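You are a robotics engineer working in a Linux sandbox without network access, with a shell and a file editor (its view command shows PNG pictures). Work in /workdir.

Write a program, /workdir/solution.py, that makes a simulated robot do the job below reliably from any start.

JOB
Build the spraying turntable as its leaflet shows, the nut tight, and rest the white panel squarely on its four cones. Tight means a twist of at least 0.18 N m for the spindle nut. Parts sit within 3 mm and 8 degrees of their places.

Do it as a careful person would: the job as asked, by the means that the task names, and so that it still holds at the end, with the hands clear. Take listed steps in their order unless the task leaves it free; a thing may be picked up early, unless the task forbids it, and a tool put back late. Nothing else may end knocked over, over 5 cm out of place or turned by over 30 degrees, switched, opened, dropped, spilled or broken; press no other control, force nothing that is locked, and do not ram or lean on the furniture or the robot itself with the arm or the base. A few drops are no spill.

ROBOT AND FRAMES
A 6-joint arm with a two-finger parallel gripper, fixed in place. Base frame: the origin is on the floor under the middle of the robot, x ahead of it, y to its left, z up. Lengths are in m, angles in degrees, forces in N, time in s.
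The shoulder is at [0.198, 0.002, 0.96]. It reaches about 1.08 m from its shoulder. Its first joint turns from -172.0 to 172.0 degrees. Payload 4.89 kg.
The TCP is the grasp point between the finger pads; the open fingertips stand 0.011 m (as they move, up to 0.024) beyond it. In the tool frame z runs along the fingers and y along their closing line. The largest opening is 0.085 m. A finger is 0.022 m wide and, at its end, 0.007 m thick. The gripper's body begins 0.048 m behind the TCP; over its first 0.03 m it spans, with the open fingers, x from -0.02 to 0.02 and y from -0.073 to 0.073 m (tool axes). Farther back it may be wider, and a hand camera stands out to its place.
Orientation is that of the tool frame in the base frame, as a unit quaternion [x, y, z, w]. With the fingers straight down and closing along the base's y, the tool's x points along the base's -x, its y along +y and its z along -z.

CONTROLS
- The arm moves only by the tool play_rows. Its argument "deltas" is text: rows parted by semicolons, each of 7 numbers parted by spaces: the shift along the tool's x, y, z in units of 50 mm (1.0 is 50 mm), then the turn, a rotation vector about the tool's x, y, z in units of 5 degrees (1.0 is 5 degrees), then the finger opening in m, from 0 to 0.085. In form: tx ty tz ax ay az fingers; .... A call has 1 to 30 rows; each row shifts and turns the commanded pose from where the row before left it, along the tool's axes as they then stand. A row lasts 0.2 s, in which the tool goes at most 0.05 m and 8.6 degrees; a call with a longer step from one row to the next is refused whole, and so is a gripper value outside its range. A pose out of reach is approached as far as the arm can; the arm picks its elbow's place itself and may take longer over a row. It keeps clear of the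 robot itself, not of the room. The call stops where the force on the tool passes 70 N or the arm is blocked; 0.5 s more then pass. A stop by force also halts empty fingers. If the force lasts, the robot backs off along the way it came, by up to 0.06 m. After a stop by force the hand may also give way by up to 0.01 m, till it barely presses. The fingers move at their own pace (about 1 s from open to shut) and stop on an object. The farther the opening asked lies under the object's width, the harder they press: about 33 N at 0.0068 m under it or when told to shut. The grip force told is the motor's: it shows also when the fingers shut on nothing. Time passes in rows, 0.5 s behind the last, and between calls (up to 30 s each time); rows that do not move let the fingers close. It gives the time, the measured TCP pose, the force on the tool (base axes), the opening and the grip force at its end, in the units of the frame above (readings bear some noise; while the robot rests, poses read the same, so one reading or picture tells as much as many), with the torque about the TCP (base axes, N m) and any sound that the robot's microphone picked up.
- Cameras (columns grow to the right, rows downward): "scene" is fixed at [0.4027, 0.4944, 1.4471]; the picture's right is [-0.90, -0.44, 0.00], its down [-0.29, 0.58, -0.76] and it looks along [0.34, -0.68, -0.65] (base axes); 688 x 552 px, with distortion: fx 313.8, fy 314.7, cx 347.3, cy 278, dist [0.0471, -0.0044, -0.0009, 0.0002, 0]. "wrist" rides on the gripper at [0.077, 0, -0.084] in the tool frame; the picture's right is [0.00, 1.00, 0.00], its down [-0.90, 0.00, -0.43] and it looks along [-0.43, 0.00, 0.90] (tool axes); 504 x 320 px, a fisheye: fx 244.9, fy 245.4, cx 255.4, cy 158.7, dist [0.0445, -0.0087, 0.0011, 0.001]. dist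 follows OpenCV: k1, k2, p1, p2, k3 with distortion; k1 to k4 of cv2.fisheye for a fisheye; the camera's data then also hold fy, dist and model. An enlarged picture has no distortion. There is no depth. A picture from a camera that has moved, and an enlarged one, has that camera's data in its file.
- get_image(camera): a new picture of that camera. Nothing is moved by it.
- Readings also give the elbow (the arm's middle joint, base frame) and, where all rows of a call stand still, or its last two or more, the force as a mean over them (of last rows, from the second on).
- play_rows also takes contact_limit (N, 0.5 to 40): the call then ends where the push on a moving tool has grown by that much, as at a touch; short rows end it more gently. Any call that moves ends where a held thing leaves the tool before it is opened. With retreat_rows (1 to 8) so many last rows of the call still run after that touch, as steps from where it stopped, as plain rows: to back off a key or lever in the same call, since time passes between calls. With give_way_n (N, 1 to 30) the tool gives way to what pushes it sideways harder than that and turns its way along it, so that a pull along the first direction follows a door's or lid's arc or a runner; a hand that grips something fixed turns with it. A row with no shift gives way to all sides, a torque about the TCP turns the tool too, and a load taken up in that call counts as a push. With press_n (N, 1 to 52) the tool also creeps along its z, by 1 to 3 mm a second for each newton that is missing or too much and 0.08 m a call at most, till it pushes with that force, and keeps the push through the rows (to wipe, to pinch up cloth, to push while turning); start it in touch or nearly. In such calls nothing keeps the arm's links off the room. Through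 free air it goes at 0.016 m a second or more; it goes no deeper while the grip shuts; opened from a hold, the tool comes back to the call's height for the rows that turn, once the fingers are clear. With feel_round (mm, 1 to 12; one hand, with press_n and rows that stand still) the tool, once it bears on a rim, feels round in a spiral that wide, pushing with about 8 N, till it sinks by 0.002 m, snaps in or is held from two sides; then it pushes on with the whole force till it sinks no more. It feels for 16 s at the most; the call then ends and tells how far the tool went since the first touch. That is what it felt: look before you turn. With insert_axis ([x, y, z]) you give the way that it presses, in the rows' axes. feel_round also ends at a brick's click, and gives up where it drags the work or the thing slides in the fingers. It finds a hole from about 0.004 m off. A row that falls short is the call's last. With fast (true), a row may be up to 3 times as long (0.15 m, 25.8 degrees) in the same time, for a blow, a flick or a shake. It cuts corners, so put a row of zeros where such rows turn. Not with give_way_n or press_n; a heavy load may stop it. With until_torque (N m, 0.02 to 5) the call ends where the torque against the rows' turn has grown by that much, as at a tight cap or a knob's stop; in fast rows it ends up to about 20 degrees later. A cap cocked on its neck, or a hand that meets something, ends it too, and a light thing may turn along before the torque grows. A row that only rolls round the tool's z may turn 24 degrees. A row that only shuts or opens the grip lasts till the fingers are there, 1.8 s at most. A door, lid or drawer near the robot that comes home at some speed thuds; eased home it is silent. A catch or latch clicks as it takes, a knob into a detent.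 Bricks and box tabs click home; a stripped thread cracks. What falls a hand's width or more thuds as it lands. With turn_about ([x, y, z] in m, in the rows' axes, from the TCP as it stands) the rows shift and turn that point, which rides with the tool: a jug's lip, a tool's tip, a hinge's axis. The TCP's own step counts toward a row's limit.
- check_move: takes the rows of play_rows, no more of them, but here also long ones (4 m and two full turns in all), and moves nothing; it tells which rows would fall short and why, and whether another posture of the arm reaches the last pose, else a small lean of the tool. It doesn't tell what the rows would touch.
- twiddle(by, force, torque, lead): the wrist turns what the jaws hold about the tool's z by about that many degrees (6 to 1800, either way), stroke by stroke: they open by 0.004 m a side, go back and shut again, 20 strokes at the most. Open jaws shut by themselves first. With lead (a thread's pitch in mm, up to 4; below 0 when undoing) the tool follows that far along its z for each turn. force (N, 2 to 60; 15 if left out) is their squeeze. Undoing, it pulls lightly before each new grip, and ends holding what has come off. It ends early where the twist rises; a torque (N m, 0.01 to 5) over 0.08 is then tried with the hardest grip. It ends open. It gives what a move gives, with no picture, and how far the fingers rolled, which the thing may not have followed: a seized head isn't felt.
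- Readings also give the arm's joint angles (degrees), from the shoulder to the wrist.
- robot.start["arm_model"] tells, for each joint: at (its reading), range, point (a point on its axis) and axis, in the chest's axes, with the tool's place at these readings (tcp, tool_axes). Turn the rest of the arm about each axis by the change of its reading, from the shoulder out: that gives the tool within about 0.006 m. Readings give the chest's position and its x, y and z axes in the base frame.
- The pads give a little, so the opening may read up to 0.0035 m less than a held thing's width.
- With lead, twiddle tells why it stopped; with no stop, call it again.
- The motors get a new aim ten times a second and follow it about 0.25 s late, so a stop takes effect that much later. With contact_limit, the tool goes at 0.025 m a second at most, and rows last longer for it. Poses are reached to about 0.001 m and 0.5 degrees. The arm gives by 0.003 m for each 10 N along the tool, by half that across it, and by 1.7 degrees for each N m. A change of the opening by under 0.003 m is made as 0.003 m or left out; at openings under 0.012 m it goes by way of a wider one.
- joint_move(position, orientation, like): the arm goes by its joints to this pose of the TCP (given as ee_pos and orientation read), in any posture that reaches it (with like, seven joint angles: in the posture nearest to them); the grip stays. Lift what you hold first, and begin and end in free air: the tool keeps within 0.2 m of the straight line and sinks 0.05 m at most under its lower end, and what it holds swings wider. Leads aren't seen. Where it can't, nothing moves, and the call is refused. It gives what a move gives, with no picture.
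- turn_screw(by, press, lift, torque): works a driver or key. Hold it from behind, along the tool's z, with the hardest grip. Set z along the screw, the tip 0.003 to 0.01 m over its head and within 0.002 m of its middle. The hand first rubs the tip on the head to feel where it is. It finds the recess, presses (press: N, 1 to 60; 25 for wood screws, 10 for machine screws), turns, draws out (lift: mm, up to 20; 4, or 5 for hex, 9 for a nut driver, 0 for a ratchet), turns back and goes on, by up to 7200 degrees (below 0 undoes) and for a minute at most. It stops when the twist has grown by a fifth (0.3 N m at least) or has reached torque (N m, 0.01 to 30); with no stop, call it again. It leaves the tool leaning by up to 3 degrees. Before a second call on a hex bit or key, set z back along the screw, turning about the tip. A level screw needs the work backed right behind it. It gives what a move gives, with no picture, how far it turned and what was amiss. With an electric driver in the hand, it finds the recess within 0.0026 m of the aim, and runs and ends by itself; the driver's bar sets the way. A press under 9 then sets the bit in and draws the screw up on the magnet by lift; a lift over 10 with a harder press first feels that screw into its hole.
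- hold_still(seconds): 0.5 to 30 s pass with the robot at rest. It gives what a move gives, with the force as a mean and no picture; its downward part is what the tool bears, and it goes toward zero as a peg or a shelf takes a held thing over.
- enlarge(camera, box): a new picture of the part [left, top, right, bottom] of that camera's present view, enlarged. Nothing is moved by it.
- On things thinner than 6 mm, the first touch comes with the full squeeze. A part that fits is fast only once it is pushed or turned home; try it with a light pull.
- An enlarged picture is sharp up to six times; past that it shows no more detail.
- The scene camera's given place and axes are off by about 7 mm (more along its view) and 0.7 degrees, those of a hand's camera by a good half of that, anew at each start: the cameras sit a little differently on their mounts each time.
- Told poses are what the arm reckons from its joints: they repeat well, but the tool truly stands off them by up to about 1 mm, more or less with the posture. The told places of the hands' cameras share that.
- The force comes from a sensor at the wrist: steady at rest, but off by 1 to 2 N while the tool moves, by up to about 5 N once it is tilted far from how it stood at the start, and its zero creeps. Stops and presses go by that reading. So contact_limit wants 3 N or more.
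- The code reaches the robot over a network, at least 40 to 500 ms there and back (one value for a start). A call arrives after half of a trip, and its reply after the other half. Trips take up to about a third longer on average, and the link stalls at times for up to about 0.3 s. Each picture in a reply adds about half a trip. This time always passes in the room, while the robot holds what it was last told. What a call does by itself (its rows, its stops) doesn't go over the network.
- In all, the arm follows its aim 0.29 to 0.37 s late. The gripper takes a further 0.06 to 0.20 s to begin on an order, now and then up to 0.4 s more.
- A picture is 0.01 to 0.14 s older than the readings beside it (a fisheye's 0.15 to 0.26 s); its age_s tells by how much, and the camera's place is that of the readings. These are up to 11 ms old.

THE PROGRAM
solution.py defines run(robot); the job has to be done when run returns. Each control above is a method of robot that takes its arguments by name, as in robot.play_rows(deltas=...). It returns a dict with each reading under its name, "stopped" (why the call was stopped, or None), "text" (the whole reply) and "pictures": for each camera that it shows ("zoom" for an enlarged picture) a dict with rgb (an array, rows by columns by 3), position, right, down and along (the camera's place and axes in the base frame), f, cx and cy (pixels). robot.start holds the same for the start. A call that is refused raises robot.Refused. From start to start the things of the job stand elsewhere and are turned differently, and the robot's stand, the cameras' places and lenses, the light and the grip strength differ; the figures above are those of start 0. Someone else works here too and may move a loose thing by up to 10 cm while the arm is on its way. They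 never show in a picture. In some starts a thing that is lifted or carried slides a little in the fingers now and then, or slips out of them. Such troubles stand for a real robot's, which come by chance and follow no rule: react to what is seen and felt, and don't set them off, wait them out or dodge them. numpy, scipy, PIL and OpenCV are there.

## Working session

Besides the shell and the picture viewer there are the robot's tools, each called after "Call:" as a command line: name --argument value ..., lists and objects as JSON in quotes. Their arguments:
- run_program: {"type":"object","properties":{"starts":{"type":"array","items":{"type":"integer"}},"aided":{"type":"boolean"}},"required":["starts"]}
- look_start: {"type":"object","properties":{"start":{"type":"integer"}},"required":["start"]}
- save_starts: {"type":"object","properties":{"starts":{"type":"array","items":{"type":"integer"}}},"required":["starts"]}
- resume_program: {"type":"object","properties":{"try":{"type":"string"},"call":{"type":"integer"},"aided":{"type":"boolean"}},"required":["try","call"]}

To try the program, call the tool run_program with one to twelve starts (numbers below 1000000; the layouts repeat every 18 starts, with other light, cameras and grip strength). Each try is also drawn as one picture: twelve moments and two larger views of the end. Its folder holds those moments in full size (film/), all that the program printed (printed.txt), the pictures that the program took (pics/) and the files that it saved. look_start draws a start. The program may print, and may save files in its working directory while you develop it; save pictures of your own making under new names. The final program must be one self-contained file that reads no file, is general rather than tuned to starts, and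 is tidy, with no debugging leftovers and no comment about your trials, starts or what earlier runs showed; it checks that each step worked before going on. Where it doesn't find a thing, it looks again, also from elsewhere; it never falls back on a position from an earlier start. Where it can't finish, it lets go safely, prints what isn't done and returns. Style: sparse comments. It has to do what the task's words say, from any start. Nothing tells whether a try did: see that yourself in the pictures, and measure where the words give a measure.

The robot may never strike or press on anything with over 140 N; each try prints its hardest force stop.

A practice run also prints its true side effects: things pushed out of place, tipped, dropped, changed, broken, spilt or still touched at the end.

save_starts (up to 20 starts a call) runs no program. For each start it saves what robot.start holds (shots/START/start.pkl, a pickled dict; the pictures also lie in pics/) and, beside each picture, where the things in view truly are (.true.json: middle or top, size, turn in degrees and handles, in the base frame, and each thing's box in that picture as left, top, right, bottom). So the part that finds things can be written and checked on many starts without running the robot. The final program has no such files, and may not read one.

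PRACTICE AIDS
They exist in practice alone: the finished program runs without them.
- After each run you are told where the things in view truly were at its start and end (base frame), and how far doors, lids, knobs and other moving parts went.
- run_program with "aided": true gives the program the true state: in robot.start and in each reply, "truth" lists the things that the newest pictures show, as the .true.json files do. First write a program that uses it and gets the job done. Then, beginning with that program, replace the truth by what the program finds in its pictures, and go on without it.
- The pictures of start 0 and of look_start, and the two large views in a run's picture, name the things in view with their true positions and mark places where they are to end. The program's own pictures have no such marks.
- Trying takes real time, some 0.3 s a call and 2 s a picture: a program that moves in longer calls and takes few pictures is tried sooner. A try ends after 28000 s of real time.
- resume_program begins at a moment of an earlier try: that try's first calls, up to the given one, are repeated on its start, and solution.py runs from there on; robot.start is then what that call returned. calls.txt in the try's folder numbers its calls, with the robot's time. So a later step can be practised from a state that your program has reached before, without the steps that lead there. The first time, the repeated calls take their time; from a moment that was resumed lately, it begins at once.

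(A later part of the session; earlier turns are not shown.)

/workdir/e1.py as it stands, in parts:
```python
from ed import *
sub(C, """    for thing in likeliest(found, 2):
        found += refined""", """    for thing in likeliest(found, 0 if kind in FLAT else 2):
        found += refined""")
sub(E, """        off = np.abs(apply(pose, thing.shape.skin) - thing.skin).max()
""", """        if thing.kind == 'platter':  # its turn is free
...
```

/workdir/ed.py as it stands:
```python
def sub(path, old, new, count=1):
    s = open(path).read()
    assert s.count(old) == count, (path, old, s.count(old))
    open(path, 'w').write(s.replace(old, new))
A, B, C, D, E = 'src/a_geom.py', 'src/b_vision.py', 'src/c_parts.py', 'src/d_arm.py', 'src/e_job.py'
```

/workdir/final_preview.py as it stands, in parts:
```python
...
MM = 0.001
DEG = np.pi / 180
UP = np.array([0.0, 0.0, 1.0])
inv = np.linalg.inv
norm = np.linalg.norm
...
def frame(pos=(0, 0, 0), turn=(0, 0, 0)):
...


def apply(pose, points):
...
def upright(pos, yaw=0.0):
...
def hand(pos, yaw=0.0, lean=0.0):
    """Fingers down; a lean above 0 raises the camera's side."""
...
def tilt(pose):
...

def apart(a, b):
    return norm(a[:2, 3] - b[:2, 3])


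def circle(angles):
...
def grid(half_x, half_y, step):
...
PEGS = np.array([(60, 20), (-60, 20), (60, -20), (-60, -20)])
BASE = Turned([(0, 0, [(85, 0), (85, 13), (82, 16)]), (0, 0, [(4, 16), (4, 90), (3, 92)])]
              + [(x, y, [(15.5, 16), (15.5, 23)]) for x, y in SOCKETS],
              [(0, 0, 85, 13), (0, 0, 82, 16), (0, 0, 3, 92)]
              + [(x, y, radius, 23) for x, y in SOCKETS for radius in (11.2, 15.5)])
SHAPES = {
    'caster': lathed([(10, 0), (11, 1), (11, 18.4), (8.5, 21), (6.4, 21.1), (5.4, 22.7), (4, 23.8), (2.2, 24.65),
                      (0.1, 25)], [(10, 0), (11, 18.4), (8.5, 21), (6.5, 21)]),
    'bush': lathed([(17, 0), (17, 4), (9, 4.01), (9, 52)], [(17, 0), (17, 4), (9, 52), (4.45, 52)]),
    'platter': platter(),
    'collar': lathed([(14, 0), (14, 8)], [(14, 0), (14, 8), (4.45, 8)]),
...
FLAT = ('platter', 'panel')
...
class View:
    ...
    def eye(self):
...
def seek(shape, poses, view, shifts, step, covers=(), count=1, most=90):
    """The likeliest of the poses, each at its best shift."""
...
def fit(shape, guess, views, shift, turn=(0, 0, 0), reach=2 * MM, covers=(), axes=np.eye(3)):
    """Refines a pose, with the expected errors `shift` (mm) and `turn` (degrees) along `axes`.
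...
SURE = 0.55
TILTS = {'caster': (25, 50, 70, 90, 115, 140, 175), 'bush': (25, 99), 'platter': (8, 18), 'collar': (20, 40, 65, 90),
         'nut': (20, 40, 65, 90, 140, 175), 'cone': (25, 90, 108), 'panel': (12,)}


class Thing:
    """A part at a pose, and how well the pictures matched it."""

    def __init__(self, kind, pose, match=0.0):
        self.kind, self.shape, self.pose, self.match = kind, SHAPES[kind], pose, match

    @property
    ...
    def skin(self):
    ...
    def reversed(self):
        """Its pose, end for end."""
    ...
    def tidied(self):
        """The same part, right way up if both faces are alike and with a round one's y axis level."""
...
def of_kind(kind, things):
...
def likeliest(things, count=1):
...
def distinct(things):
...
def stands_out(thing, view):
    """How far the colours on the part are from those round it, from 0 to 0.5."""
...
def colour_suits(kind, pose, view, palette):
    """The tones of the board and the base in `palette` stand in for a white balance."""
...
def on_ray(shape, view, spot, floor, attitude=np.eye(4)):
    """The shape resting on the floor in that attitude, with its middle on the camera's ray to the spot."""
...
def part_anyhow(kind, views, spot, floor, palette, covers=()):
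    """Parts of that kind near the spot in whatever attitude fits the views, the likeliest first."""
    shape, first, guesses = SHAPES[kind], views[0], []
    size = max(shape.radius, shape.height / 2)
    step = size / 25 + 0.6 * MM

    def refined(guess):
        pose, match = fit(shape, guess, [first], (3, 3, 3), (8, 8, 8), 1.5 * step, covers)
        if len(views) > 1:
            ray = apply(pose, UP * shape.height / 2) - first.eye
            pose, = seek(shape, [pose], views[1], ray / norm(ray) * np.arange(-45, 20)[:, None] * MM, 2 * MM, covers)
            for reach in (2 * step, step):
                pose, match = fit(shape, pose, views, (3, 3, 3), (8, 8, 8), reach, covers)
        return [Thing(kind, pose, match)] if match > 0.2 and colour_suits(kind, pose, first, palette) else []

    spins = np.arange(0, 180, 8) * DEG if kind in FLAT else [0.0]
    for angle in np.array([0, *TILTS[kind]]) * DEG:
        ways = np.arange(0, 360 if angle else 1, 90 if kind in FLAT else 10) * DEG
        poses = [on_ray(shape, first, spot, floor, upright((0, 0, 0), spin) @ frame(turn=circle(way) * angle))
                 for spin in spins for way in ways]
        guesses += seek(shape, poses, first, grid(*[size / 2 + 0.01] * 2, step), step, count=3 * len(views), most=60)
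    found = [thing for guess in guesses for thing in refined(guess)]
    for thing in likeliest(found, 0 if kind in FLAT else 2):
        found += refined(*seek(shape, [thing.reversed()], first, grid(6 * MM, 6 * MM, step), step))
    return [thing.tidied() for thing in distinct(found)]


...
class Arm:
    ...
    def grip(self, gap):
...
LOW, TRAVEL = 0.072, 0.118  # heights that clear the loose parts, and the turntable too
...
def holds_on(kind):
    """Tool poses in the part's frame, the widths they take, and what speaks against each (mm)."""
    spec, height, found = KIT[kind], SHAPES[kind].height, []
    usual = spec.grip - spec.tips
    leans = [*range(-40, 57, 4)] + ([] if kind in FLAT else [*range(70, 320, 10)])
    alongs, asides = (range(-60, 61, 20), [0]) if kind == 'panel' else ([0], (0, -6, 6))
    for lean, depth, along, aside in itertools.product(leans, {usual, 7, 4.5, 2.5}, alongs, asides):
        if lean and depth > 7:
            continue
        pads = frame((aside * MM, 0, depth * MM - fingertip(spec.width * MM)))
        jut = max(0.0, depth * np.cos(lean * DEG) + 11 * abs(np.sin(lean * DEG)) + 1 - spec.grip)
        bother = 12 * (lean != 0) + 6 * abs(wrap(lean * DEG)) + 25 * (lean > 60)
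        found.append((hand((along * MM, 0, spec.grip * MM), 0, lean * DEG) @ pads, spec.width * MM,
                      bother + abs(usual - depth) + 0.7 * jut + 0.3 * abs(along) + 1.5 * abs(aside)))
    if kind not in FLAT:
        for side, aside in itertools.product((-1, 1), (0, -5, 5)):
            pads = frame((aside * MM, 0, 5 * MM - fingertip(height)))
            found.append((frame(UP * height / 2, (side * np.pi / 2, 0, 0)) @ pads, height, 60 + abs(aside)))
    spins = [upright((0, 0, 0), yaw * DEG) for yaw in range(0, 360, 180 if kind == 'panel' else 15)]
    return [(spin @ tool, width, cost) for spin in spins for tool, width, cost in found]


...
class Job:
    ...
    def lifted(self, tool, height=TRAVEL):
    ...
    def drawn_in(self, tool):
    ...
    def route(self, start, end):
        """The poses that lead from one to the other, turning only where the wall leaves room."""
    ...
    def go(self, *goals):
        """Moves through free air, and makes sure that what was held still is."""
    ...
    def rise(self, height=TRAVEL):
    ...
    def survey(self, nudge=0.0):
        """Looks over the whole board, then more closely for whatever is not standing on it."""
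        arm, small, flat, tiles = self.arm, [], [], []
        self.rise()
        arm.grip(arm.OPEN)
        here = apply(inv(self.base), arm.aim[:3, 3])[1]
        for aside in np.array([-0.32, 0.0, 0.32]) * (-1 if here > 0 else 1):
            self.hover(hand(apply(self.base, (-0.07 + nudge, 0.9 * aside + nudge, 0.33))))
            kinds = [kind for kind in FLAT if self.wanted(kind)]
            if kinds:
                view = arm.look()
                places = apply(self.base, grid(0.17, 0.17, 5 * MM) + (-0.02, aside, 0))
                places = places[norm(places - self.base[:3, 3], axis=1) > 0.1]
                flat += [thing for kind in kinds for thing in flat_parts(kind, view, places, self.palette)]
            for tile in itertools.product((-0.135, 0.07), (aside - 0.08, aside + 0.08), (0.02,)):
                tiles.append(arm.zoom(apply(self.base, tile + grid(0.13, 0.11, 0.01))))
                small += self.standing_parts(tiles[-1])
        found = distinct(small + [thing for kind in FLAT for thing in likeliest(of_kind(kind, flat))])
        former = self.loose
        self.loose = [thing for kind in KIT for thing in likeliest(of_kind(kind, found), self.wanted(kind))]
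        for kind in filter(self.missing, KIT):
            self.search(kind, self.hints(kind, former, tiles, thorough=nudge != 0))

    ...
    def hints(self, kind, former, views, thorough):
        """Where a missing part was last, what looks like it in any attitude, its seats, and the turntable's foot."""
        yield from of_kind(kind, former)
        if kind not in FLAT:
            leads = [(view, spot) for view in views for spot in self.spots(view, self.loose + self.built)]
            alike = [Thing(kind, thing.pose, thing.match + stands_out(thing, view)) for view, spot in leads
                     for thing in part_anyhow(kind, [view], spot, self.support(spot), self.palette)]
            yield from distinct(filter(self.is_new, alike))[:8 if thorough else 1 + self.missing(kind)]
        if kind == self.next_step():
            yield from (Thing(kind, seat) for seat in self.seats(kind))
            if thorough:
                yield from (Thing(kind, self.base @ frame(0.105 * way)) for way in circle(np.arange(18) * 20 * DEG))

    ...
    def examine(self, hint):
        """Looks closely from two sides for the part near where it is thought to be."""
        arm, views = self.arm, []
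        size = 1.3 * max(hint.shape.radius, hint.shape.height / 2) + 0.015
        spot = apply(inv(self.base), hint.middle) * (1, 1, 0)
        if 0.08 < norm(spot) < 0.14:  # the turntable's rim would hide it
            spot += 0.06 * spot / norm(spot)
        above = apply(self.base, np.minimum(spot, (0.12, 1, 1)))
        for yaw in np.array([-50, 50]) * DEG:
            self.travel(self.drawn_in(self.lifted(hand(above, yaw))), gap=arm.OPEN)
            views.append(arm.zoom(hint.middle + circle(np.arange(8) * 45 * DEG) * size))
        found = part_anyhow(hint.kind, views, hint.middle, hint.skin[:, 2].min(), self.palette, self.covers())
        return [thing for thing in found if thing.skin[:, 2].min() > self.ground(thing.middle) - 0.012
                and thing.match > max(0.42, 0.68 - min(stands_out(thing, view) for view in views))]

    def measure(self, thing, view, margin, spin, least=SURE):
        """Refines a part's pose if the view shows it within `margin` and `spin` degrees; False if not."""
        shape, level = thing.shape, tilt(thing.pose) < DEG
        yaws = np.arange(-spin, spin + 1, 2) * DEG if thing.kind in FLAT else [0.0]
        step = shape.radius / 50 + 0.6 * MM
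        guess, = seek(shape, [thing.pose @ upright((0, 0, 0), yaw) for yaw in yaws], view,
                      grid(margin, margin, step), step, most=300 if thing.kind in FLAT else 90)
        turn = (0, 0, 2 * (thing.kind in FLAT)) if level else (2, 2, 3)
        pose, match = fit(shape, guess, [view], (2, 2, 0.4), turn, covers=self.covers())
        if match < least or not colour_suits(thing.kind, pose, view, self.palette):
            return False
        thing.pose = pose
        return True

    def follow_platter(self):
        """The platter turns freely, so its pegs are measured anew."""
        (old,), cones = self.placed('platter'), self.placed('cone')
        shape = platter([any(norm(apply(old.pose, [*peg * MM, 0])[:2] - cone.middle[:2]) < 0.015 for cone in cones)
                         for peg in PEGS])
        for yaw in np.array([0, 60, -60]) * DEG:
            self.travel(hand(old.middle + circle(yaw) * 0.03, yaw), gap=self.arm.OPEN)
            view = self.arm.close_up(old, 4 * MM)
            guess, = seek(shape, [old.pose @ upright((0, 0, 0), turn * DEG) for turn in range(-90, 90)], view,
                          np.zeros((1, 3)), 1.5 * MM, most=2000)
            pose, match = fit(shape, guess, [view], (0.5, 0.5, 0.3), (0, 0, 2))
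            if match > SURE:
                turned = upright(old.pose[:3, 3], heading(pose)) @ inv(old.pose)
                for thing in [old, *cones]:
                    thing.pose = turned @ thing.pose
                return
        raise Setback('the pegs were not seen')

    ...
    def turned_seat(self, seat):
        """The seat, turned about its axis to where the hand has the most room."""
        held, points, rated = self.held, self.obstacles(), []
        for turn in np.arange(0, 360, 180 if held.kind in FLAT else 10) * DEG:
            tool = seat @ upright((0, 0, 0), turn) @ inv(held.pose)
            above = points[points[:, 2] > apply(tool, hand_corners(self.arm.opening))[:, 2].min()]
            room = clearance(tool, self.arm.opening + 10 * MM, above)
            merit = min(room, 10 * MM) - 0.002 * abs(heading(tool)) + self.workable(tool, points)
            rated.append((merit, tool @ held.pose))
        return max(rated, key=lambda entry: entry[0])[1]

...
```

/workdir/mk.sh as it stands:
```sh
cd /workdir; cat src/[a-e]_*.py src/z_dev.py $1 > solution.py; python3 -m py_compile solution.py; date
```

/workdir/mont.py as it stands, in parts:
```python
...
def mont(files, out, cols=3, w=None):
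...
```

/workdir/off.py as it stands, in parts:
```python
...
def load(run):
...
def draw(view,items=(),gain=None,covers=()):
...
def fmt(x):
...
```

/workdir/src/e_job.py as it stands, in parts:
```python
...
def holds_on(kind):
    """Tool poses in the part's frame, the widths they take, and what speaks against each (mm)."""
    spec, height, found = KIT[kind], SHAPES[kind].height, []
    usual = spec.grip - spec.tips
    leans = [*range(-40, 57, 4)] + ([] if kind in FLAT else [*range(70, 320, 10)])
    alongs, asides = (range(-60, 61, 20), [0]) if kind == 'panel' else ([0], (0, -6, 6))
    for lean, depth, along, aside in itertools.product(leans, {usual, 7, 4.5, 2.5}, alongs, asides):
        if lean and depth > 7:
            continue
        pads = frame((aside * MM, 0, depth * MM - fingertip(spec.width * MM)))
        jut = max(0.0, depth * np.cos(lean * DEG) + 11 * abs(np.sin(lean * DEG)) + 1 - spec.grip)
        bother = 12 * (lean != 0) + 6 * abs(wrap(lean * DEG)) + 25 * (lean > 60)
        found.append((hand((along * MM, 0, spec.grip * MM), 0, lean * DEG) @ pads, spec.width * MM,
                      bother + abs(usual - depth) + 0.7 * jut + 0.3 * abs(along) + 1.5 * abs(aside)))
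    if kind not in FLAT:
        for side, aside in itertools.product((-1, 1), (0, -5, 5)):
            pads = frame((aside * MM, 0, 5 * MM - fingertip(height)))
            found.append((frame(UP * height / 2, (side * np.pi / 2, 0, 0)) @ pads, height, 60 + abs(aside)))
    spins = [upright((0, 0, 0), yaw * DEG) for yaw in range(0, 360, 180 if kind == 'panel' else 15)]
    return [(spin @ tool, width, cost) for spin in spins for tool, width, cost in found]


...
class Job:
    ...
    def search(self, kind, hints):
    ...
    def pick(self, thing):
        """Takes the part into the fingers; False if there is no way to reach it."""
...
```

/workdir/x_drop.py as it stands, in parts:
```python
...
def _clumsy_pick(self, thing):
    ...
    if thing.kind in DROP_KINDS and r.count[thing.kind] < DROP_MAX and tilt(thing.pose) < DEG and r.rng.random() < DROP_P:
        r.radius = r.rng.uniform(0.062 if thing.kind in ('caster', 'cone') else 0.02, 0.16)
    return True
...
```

View /workdir/v.png

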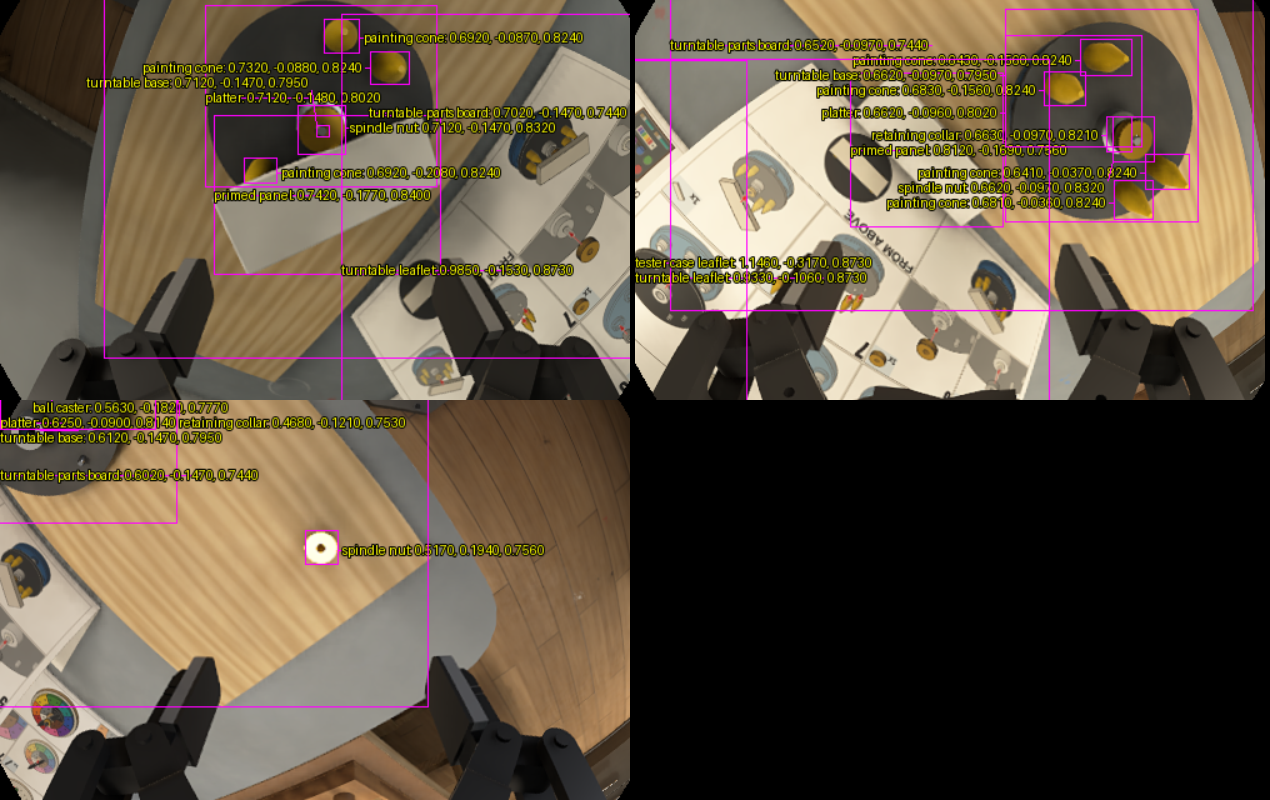

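```bash
cd /workdir && cat > t34.py <<'EOF'
import glob, re, numpy as np
for f in sorted(glob.glob('runs/*/notes.txt')):
    base = pick = None; stop = None
    for l in open(f):
        w = l.split()
        if len(w) < 2: continue
        nums = lambda s: [float(x) for x in re.search(r'\[([-\d. ]+)\|', s).group(1).split()]
        try:
            if w[1] == 'BASE': base = np.array(nums(l))
            if w[1] == 'gripped': pick = (float(w[0]), np.array(nums(l)), w[2]); stop = None
            if w[1] == 'STOPPED' and 'left the tool' in l: stop = (float(w[0]), re.search(r'row (\d+)', l).group(1))
            if w[1] == 'LOST' and stop:
                p = np.array(nums(l))
                print(f.split('/')[1], 'w', pick[2], 'dt %.1f' % (stop[0] - pick[0]), 'row', stop[1], 'moved %.0f up %.0f' % (np.linalg.norm((p - pick[1])[:2]), p[2] - pick[1][2]), 'from axis %.0f' % np.linalg.norm((p - base)[:2]))
                stop = None
        except Exception as e:
            pass
EOF
python3 t34.py
```

```text
011_start10 w 0.022 dt 1.6 row 4 moved 1 up 118 from axis 133
011_start10 w 0.022 dt 1.7 row 4 moved 0 up 119 from axis 129
011_start15 w 0.022 dt 1.9 row 4 moved 0 up 118 from axis 184
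012_start14 w 0.0216 dt 5.0 row 10 moved 193 up 44 from axis 60
012_start17 w 0.0219 dt 2.1 row 4 moved 1 up 117 from axis 313
013_start20 w 0.0221 dt 3.7 row 7 moved 173 up 115 from axis 58
013_start20 w 0.0216 dt 1.8 row 4 moved 1 up 119 from axis 156
013_start23 w 0.0216 dt 2.0 row 4 moved 0 up 118 from axis 134
013_start23 w 0.0216 dt 4.5 row 7 moved 89 up 33 from axis 60
013_start25 w 0.0218 dt 2.4 row 4 moved 1 up 118 from axis 314
017_start22 w 0.0248 dt 7.1 row 17 moved 124 up 26 from axis 198
017_start25 w 0.0221 dt 4.3 row 9 moved 248 up 118 from axis 53
018_start19 w 0.0221 dt 1.8 row 4 moved 0 up 116 from axis 153
018_start21 w 0.022 dt 1.6 row 3 moved 1 up 72 from axis 194
018_start21 w 0.0216 dt 1.5 row 3 moved 1 up 72 from axis 201
018_start21 w 0.056 dt 3.4 row 7 moved 29 up 118 from axis 321
019_start28 w 0.0216 dt 1.9 row 3 moved 0 up 72 from axis 208
019_start28 w 0.028 dt 2.4 row 3 moved 0 up 82 from axis 231
020_start35 w 0.0361 dt 1.5 row 4 moved 0 up 117 from axis 228
020_start41 w 0.0219 dt 1.9 row 3 moved 1 up 72 from axis 159
020_start41 w 0.0177 dt 4.1 row 6 moved 168 up 118 from axis 222
021_start46 w 0.022 dt 1.7 row 3 moved 1 up 71 from axis 135
021_start46 w 0.0281 dt 2.6 row 3 moved 1 up 81 from axis 230
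021_start47 w 0.0221 dt 3.7 row 7 moved 161 up 47 from axis 59
021_start48 w 0.0216 dt 2.3 row 1 moved 2 up 119 from axis 349
021_start55 w 0.0215 dt 2.0 row 4 moved 1 up 118 from axis 219
022_start17 w 0.0216 dt 2.0 row 3 moved 0 up 72 from axis 367
022_start17 w 0.0269 dt 2.2 row 4 moved 0 up 117 from axis 354
022_start20 w 0.0276 dt 1.8 row 4 moved 1 up 117 from axis 384
022_start31 w 0.0216 dt 4.9 row 15 moved 398 up 60 from axis 60
023_start31 w 0.0219 dt 6.0 row 16 moved 19 up 70 from axis 164
024_start0 w 0.03 dt 1.8 row 4 moved 0 up 117 from axis 169
024_start12 w 0.036 dt 2.1 row 4 moved 0 up 117 from axis 342
```

```bash
cd /workdir && grep -n "#4[01] \|#39 " runs/024_start14/notes.txt | cut -c1-120; cat > t35.py <<'EOF'
from off import *
ims = []
d = load('024_start7')
ims += [draw(d['view'](i)) for i in (206, 207, 208, 209)]
d = load('024_start14')
n = [i for i in range(80, 130) if d['log'][i][1].get('dist') is None and d['log'][i][2][2, 3] < 0.95]
print(n)
ims += [draw(d['view'](i)) for i in [i for i in n if i > 100][:4]]
mont(ims, 'v.png', 4, 380)
EOF
python3 t35.py
```

```text
132: 428.5 measure platter [662.4 191.7 749.2 | 0.0 0.0 165.4] 0.817 (1.05 0.04 0.53) #39 v92
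134: 432.8 measure platter [662.5 191.8 749.4 | 0.0 0.0 165.3] 0.7975 (0.14 0.01 0.20) #40 v93
136: 442.9 hold [-0.1 -0.7 33.8 | -178.3 -23.1 -0.1] (-0.07 -0.50 0.01) 0.8035 #41 v94
[85, 86, 87, 88, 89, 90, 91, 92, 93, 94, 110, 111, 112, 113, 129]
```

View /workdir/v.png

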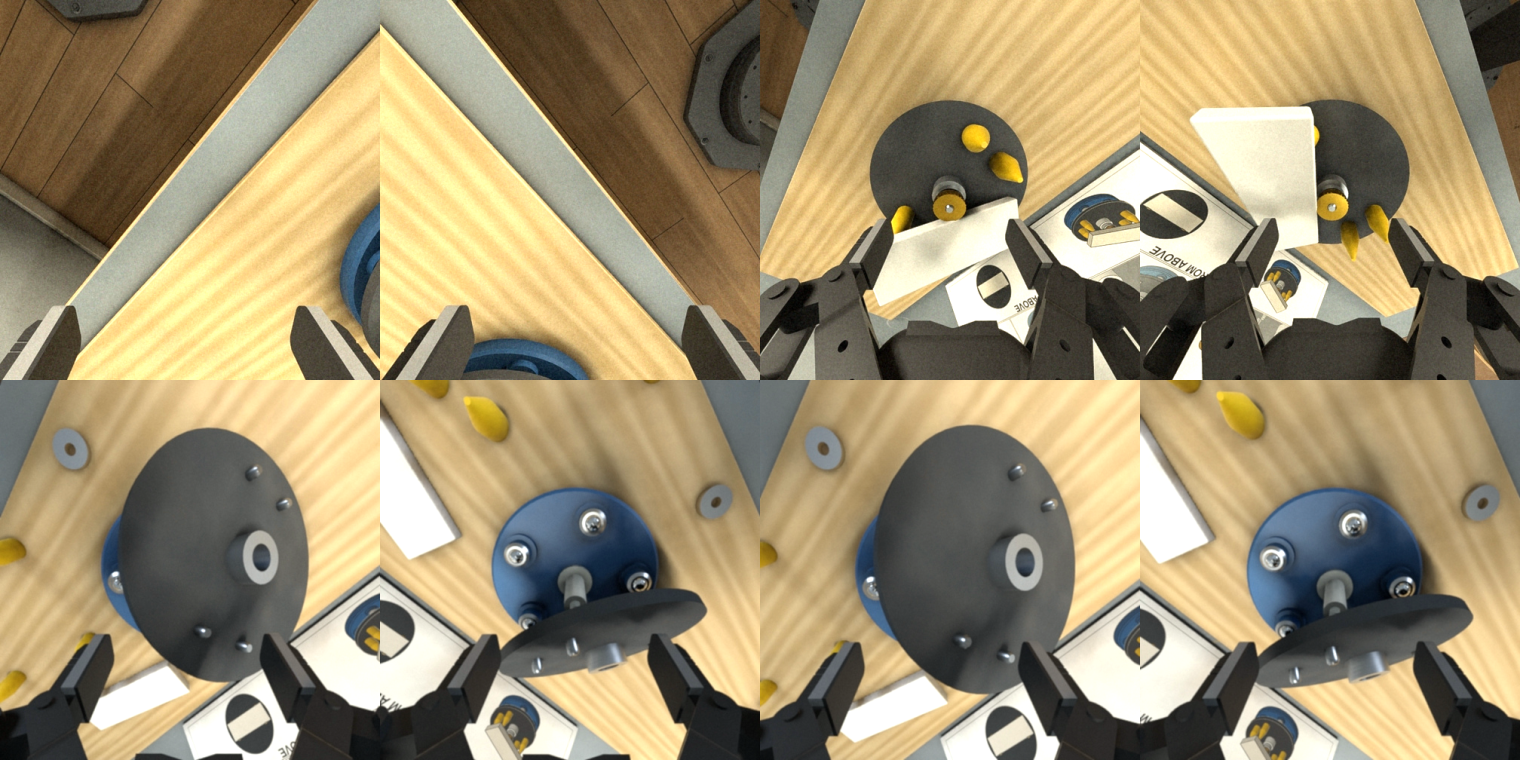

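```bash
cd /workdir && cp -r src src_old_ctxN2 && cat > t36.py <<'EOF'
from off import *
TILTS['platter'] = (10, 20, 30, 42); TILTS['panel'] = (12, 24, 36)
def part_anyhow2(kind, views, spot, floor, palette, covers=()):
    shape, first, guesses = SHAPES[kind], views[0], []
    size = max(shape.radius, shape.height / 2)
    step = size / 25 + 0.6 * MM

    def refined(guess):
        pose, match = fit(shape, guess, [first], (3, 3, 3), (8, 8, 8), 1.5 * step, covers)
        if kind == 'platter':
            pose, = seek(shape, [pose @ upright((0, 0, 0), spin * DEG) for spin in range(0, 180, 3)], first, np.zeros((1, 3)), step, most=300)
        if len(views) > 1:
            ray = apply(pose, UP * shape.height / 2) - first.eye
            pose, = seek(shape, [pose], views[1], ray / norm(ray) * np.arange(-45, 20)[:, None] * MM, 2 * MM, covers)
            for reach in (2 * step, step):
                pose, match = fit(shape, pose, views, (3, 3, 3), (8, 8, 8), reach, covers)
        return [Thing(kind, pose, match)] if match > 0.2 and colour_suits(kind, pose, first, palette) else []

    spins = np.arange(0, 180, 8) * DEG if kind == 'panel' else [0.0]
    floors = floor - np.arange(4 if kind in FLAT else 1) * 0.02
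    for angle in np.array([0, *TILTS[kind]]) * DEG:
        ways = np.arange(0, 360 if angle else 1, 30 if kind == 'panel' else 10) * DEG
        poses = [on_ray(shape, first, spot, level, upright((0, 0, 0), spin) @ frame(turn=circle(way) * angle))
                 for spin in spins for way in ways for level in floors]
        guesses += seek(shape, poses, first, grid(*[size / 2 + 0.01] * 2, step), step, count=3 * len(views), most=60)
    found = [thing for guess in guesses for thing in refined(guess)]
    return [thing.tidied() for thing in likeliest(found, 5)]
for run, kind, pairs, h in (('024_start7', 'panel', [(208, 209), (209, 208)], 0.0995), ('024_start14', 'platter', [(112, 113), (113, 112)], 0.041)):
    d = load(run); base = d['base']
    for pair in pairs:
        views = [d['view'](i) for i in pair]
        t0 = time.time()
        r = part_anyhow2(kind, views, base[:3, 3] + UP * (h + SHAPES[kind].height / 2), base[2, 3] + h, d['wood'], [(BASE, base)])
        print(run, pair, '%.1f s' % (time.time() - t0))
        for t in r: print('   ', fmt(t.pose), t.middle * 1000, 'tilt %.0f match %.2f out %.2f' % (tilt(t.pose) / DEG, t.match, min(stands_out(t, v) for v in views)))
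EOF
python3 t36.py
```

```text
024_start7 (208, 209) 16.3 s
    [740.78 -178.82 832.69 | -20.87 14.19 48.93] [ 741.29 -175.75  839.52] tilt 24 match 0.90 out 0.17
    [743.62 -176.38 830.78 | -21.78 14.38 48.63] [ 744.1  -173.21  837.56] tilt 25 match 0.52 out 0.16
    [749.16 -169.65 828.06 | -20.78 14.11 48.97] [ 749.66 -166.6   834.89] tilt 24 match 0.47 out 0.11
    [738.48 -180.89 834.24 | -20.28 13.96 49.15] [ 738.99 -177.9   841.1 ] tilt 24 match 0.45 out 0.18
    [735.05 -185.08 836.07 | -21.21 13.49 49.14] [ 735.46 -182.01  842.9 ] tilt 24 match 0.43 out 0.13
024_start7 (209, 208) 18.7 s
    [741.29 -183.13 818.51 | -32.12 -10.26 48.95] [ 738.54 -180.16  824.83] tilt 33 match 0.39 out 0.12
    [741.31 -183.11 818.48 | -31.79 -10.23 48.94] [ 738.57 -180.18  824.81] tilt 32 match 0.39 out 0.09
024_start14 (112, 113) 12.5 s
    [622.35 -97.98 804.53 | -16.38 39.76 96.91] [624.6  -90.65 814.41] tilt 38 match 0.44 out 0.33
    [622.35 -97.98 804.53 | -16.38 39.76 96.90] [624.61 -90.65 814.41] tilt 38 match 0.44 out 0.33
    [621.20 -99.80 800.77 | -14.01 35.78 96.87] [623.42 -93.2  811.16] tilt 34 match 0.26 out 0.33
    [613.12 -105.47 777.07 | 15.65 37.46 126.82] [ 618.04 -100.9   787.61] tilt 32 match 0.21 out 0.29
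    [630.67 -99.51 793.09 | -5.74 53.67 147.73] [631.49 -91.63 802.76] tilt 39 match 0.20 out 0.34
024_start14 (113, 112) 11.7 s
    [622.33 -98.03 804.38 | -35.04 14.16 9.40] [624.58 -90.72 814.27] tilt 38 match 0.32 out 0.35
    [610.47 -147.18 766.46 | -11.18 0.25 63.25] [ 609.3  -145.2   778.74] tilt 11 match 0.22 out 0.23
```

```bash
cd /workdir && cat > t37.py <<'EOF'
import glob, re, numpy as np
m = {'platter': [], 'panel': []}
for f in sorted(glob.glob('runs/02[0-4]*/notes.txt')):
    txt = open(f).read().split('\n')
    i = next(k for k, l in enumerate(txt) if ' survey ' in l)
    seen = {}
    for l in txt[i + 1:]:
        if not l.startswith('    ') or l.split()[0][0].isdigit(): break
        seen[l.split()[0]] = float(l.split()[-1])
    for k in m: m[k].append(seen.get(k, 0))
for k in m: print(k, np.sort(m[k])[:14], len(m[k]))
EOF
python3 t37.py; grep -n "TRAVEL" src/e_job.py | cut -c1-160
```

```text
platter [0.6  0.6  0.61 0.65 0.66 0.69 0.71 0.74 0.75 0.75 0.75 0.76 0.77 0.77] 42
panel [0.58 0.62 0.62 0.62 0.64 0.66 0.66 0.69 0.76 0.77 0.78 0.79 0.8  0.81] 42
24:LOW, TRAVEL = 0.072, 0.118  # heights that clear the loose parts, and the turntable too
121:    def lifted(self, tool, height=TRAVEL):
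175:    def rise(self, height=TRAVEL):
179:    def travel(self, tool, height=TRAVEL, gap=None):
184:        down = [] if height == TRAVEL else [self.lifted(tool, height)]
```

```bash
cd /workdir && cat > e5.py <<'EOF'
from ed import *
sub(C, """TILTS = {'caster': (25, 50, 70, 90, 115, 140, 175), 'bush': (25, 99), 'platter': (8, 18), 'collar': (20, 40, 65, 90),
         'nut': (20, 40, 65, 90, 140, 175), 'cone': (25, 90, 108), 'panel': (12,)}
""", """TILTS = {
    'caster': (25, 50, 70, 90, 115, 140, 175),
    'bush': (25, 99),
    'platter': (10, 20, 30, 42),
    'collar': (20, 40, 65, 90),
    'nut': (20, 40, 65, 90, 140, 175),
    'cone': (25, 90, 108),
    'panel': (12, 24, 36),
}
""")
sub(C, """        if len(views) > 1:
            ray = apply""", """        if kind == 'platter':
            pose, = seek(shape, spun(pose, range(0, 180, 3)), first, np.zeros((1, 3)), step, most=300)
        if len(views) > 1:
            ray = apply""")
sub(C, """    spins = np.arange(0, 180, 8) * DEG if kind in FLAT else [0.0]
    for angle in np.array([0, *TILTS[kind]]) * DEG:
        ways = np.arange(0, 360 if angle else 1, 90 if kind in FLAT else 10) * DEG
        poses = [on_ray(shape, first, spot, floor, upright((0, 0, 0), spin) @ frame(turn=circle(way) * angle))
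                 for spin in spins for way in ways]
""", """    floors = floor - 0.02 * np.arange(4 if kind in FLAT else 1)
    for angle in np.array([0, *TILTS[kind]]) * DEG:
        ways = np.arange(0, 360 if angle else 1, 30 if kind == 'panel' else 10) * DEG
        poses = [on_ray(shape, first, spot, level, attitude) for level in floors for way in ways
                 for attitude in spun(frame(turn=circle(way) * angle), range(0, 180, 8) if kind == 'panel' else [0])]
""")
sub('src/a_geom.py', """def apart(a, b):""", """def spun(pose, degrees):
    return [pose @ upright((0, 0, 0), angle * DEG) for angle in degrees]


def apart(a, b):""")
sub(E, """        yaws = np.arange(-spin, spin + 1, 2) * DEG if thing.kind in FLAT else [0.0]
        step = shape.radius / 50 + 0.6 * MM
        guess, = seek(shape, [thing.pose @ upright((0, 0, 0), yaw) for yaw in yaws], view,
                      grid(margin, margin, step), step, most=300 if thing.kind in FLAT else 90)
""", """        poses = spun(thing.pose, range(-spin, spin + 1, 2) if thing.kind in FLAT else [0])
        step = shape.radius / 50 + 0.6 * MM
        guess, = seek(shape, poses, view, grid(margin, margin, step), step, most=300 if thing.kind in FLAT else 90)
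""")
sub(E, """            guess, = seek(shape, [old.pose @ upright((0, 0, 0), turn * DEG) for turn in range(-90, 90)], view,
                          np.zeros((1, 3)), 1.5 * MM, most=2000)
            pose, match = fit(shape, guess, [view], (0.5, 0.5, 0.3), (0, 0, 2))
""", """            guess, = seek(shape, spun(old.pose, range(-90, 90)), view, np.zeros((1, 3)), 1.5 * MM, covers, most=2000)
            pose, match = fit(shape, guess, [view], (0.5, 0.5, 0.3), (0, 0, 2), covers=covers)
""")
sub(E, """                         for peg in PEGS])
""", """                         for peg in PEGS])
        covers = [(thing.shape, thing.pose) for thing in self.loose if apart(thing.pose, old.pose) < shape.radius]
""")
sub(E, """        for turn in np.arange(0, 360, 180 if held.kind in FLAT else 10) * DEG:
            tool = seat @ upright((0, 0, 0), turn) @ inv(held.pose)
""", """        for turned in spun(seat, range(0, 360, 180 if held.kind in FLAT else 10)):
            tool = turned @ inv(held.pose)
""")
sub(E, "rated.append((merit, tool @ held.pose))", "rated.append((merit, turned))")
sub(E, """    spins = [upright((0, 0, 0), yaw * DEG) for yaw in range(0, 360, 180 if kind == 'panel' else 15)]
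""", """    spins = spun(np.eye(4), range(0, 360, 180 if kind == 'panel' else 15))
""")
sub(E, '''    def travel(self, tool, height=TRAVEL, gap=None):
        """Crosses the board to above the pose, with the lowest point of hand and part ending at that height."""
        self.rise()
        if gap is not None and abs(gap - self.arm.gap) > MM:
            self.arm.grip(gap)
        down = [] if height == TRAVEL else [self.lifted(tool, height)]
        self.go(*self.route(self.arm.aim, self.lifted(tool)), *down)
''', '''    def safe_height(self, least=TRAVEL):
        return max(least, TRAVEL, *(thing.skin[:, 2].max() - self.floor + 0.02 for thing in self.loose))

    def travel(self, tool, height=None, gap=None):
        """Crosses the board to above the pose, and there goes down till its lowest point is at that height."""
        level = self.safe_height(height or TRAVEL)
        self.rise(level)
        if gap is not None and abs(gap - self.arm.gap) > MM:
            self.arm.grip(gap)
        down = [self.lifted(tool, height)] if height and height < level else []
        self.go(*self.route(self.arm.aim, self.lifted(tool, level)), *down)
''')
sub(E, """        for yaw in np.array([-50, 50]) * DEG:
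            self.travel(self.drawn_in(self.lifted(hand(above, yaw))), gap=arm.OPEN)
""", """        height = self.safe_height(1.6 * size)
        for yaw in np.array([-50, 50]) * DEG:
            self.travel(self.drawn_in(self.lifted(hand(above, yaw), height)), height, arm.OPEN)
""")
sub(E, """        found = distinct(small + [thing for kind in FLAT for thing in likeliest(of_kind(kind, flat))])
        former = self.loose
""", """        sure = [thing for kind in FLAT for thing in likeliest(of_kind(kind, flat)) if thing.match > SURE]
        found, former = distinct(small + sure), self.loose + distinct(flat)
""")
sub(E, '''"""Where a missing part was last, what looks like it in any attitude, its seats, and the turntable's foot."""''',
 '''"""Where a missing part was or may be, what looks like it in any attitude, its seats, the turntable's foot."""''')
EOF
python3 e5.py && python3 fin.py final_preview.py && sed -i 's/part_anyhow2(kind, views, base/part_anyhow(kind, views, base/' t36.py && python3 t36.py | grep -A1 "^024"
```

```text
unused def run
1513 lines
024_start7 (208, 209) 18.6 s
    [734.99 -185.09 835.92 | -20.90 14.08 49.00] [ 735.48 -182.03  842.75] tilt 24 match 0.51 out 0.11
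--
024_start7 (209, 208) 19.5 s
    [737.10 -185.65 829.04 | -23.15 -5.11 49.36] [ 735.32 -183.33  835.94] tilt 23 match 0.43 out 0.14
--
024_start14 (112, 113) 12.8 s
    [622.35 -97.98 804.53 | -16.38 39.76 96.91] [624.6  -90.65 814.41] tilt 38 match 0.44 out 0.33
--
024_start14 (113, 112) 11.5 s
    [622.33 -98.03 804.38 | -35.04 14.16 9.40] [624.58 -90.72 814.27] tilt 38 match 0.32 out 0.35
```

```bash
cd /workdir && cat > e6.py <<'EOF'
from ed import *
sub(C, """    for thing in likeliest(found, 0 if kind in FLAT else 2):
        found += refined(*seek(shape, [thing.reversed()], first, grid(6 * MM, 6 * MM, step), step))
""", """    for thing in likeliest(found, 2):
        again = thing.pose if kind in FLAT else thing.reversed()
        found += refined(*seek(shape, [again], first, grid(6 * MM, 6 * MM, step), step))
""")
EOF
python3 e6.py && python3 t36.py | grep -A1 "^024"
```

```text
024_start7 (208, 209) 18.1 s
    [734.99 -185.09 835.92 | -20.90 14.08 49.00] [ 735.48 -182.03  842.75] tilt 24 match 0.51 out 0.11
--
024_start7 (209, 208) 17.8 s
    [737.10 -185.65 829.04 | -23.15 -5.11 49.36] [ 735.32 -183.33  835.94] tilt 23 match 0.43 out 0.14
--
024_start14 (112, 113) 14.4 s
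    [622.35 -97.98 804.53 | -16.38 39.77 96.90] [624.6  -90.65 814.41] tilt 38 match 0.44 out 0.33
--
024_start14 (113, 112) 13.9 s
    [622.34 -98.02 804.47 | -26.00 30.09 61.75] [624.59 -90.7  814.34] tilt 38 match 0.40 out 0.34
```

```bash
cd /workdir && cat > e7.py <<'EOF'
from ed import *
sub(C, """    for thing in likeliest(found, 2):
        again = thing.pose if kind in FLAT else thing.reversed()
        found += refined(*seek(shape, [again], first, grid(6 * MM, 6 * MM, step), step))
""", """    if kind not in FLAT:
        for thing in likeliest(found, 2):
            found += refined(*seek(shape, [thing.reversed()], first, grid(6 * MM, 6 * MM, step), step))
""")
EOF
python3 e7.py && sed "s/__ARGS__/('platter','panel'), 1.0, 1, None/; s/0.02, 0.16/0.015, 0.10/" x_drop2.tpl > x_drop.py && grep -n uniform x_drop.py && sh mk.sh x_drop.py
```

```text
42:        r.radius = r.rng.uniform(0.062 if thing.kind in ('caster', 'cone') else 0.015, 0.10)
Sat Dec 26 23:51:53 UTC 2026
```

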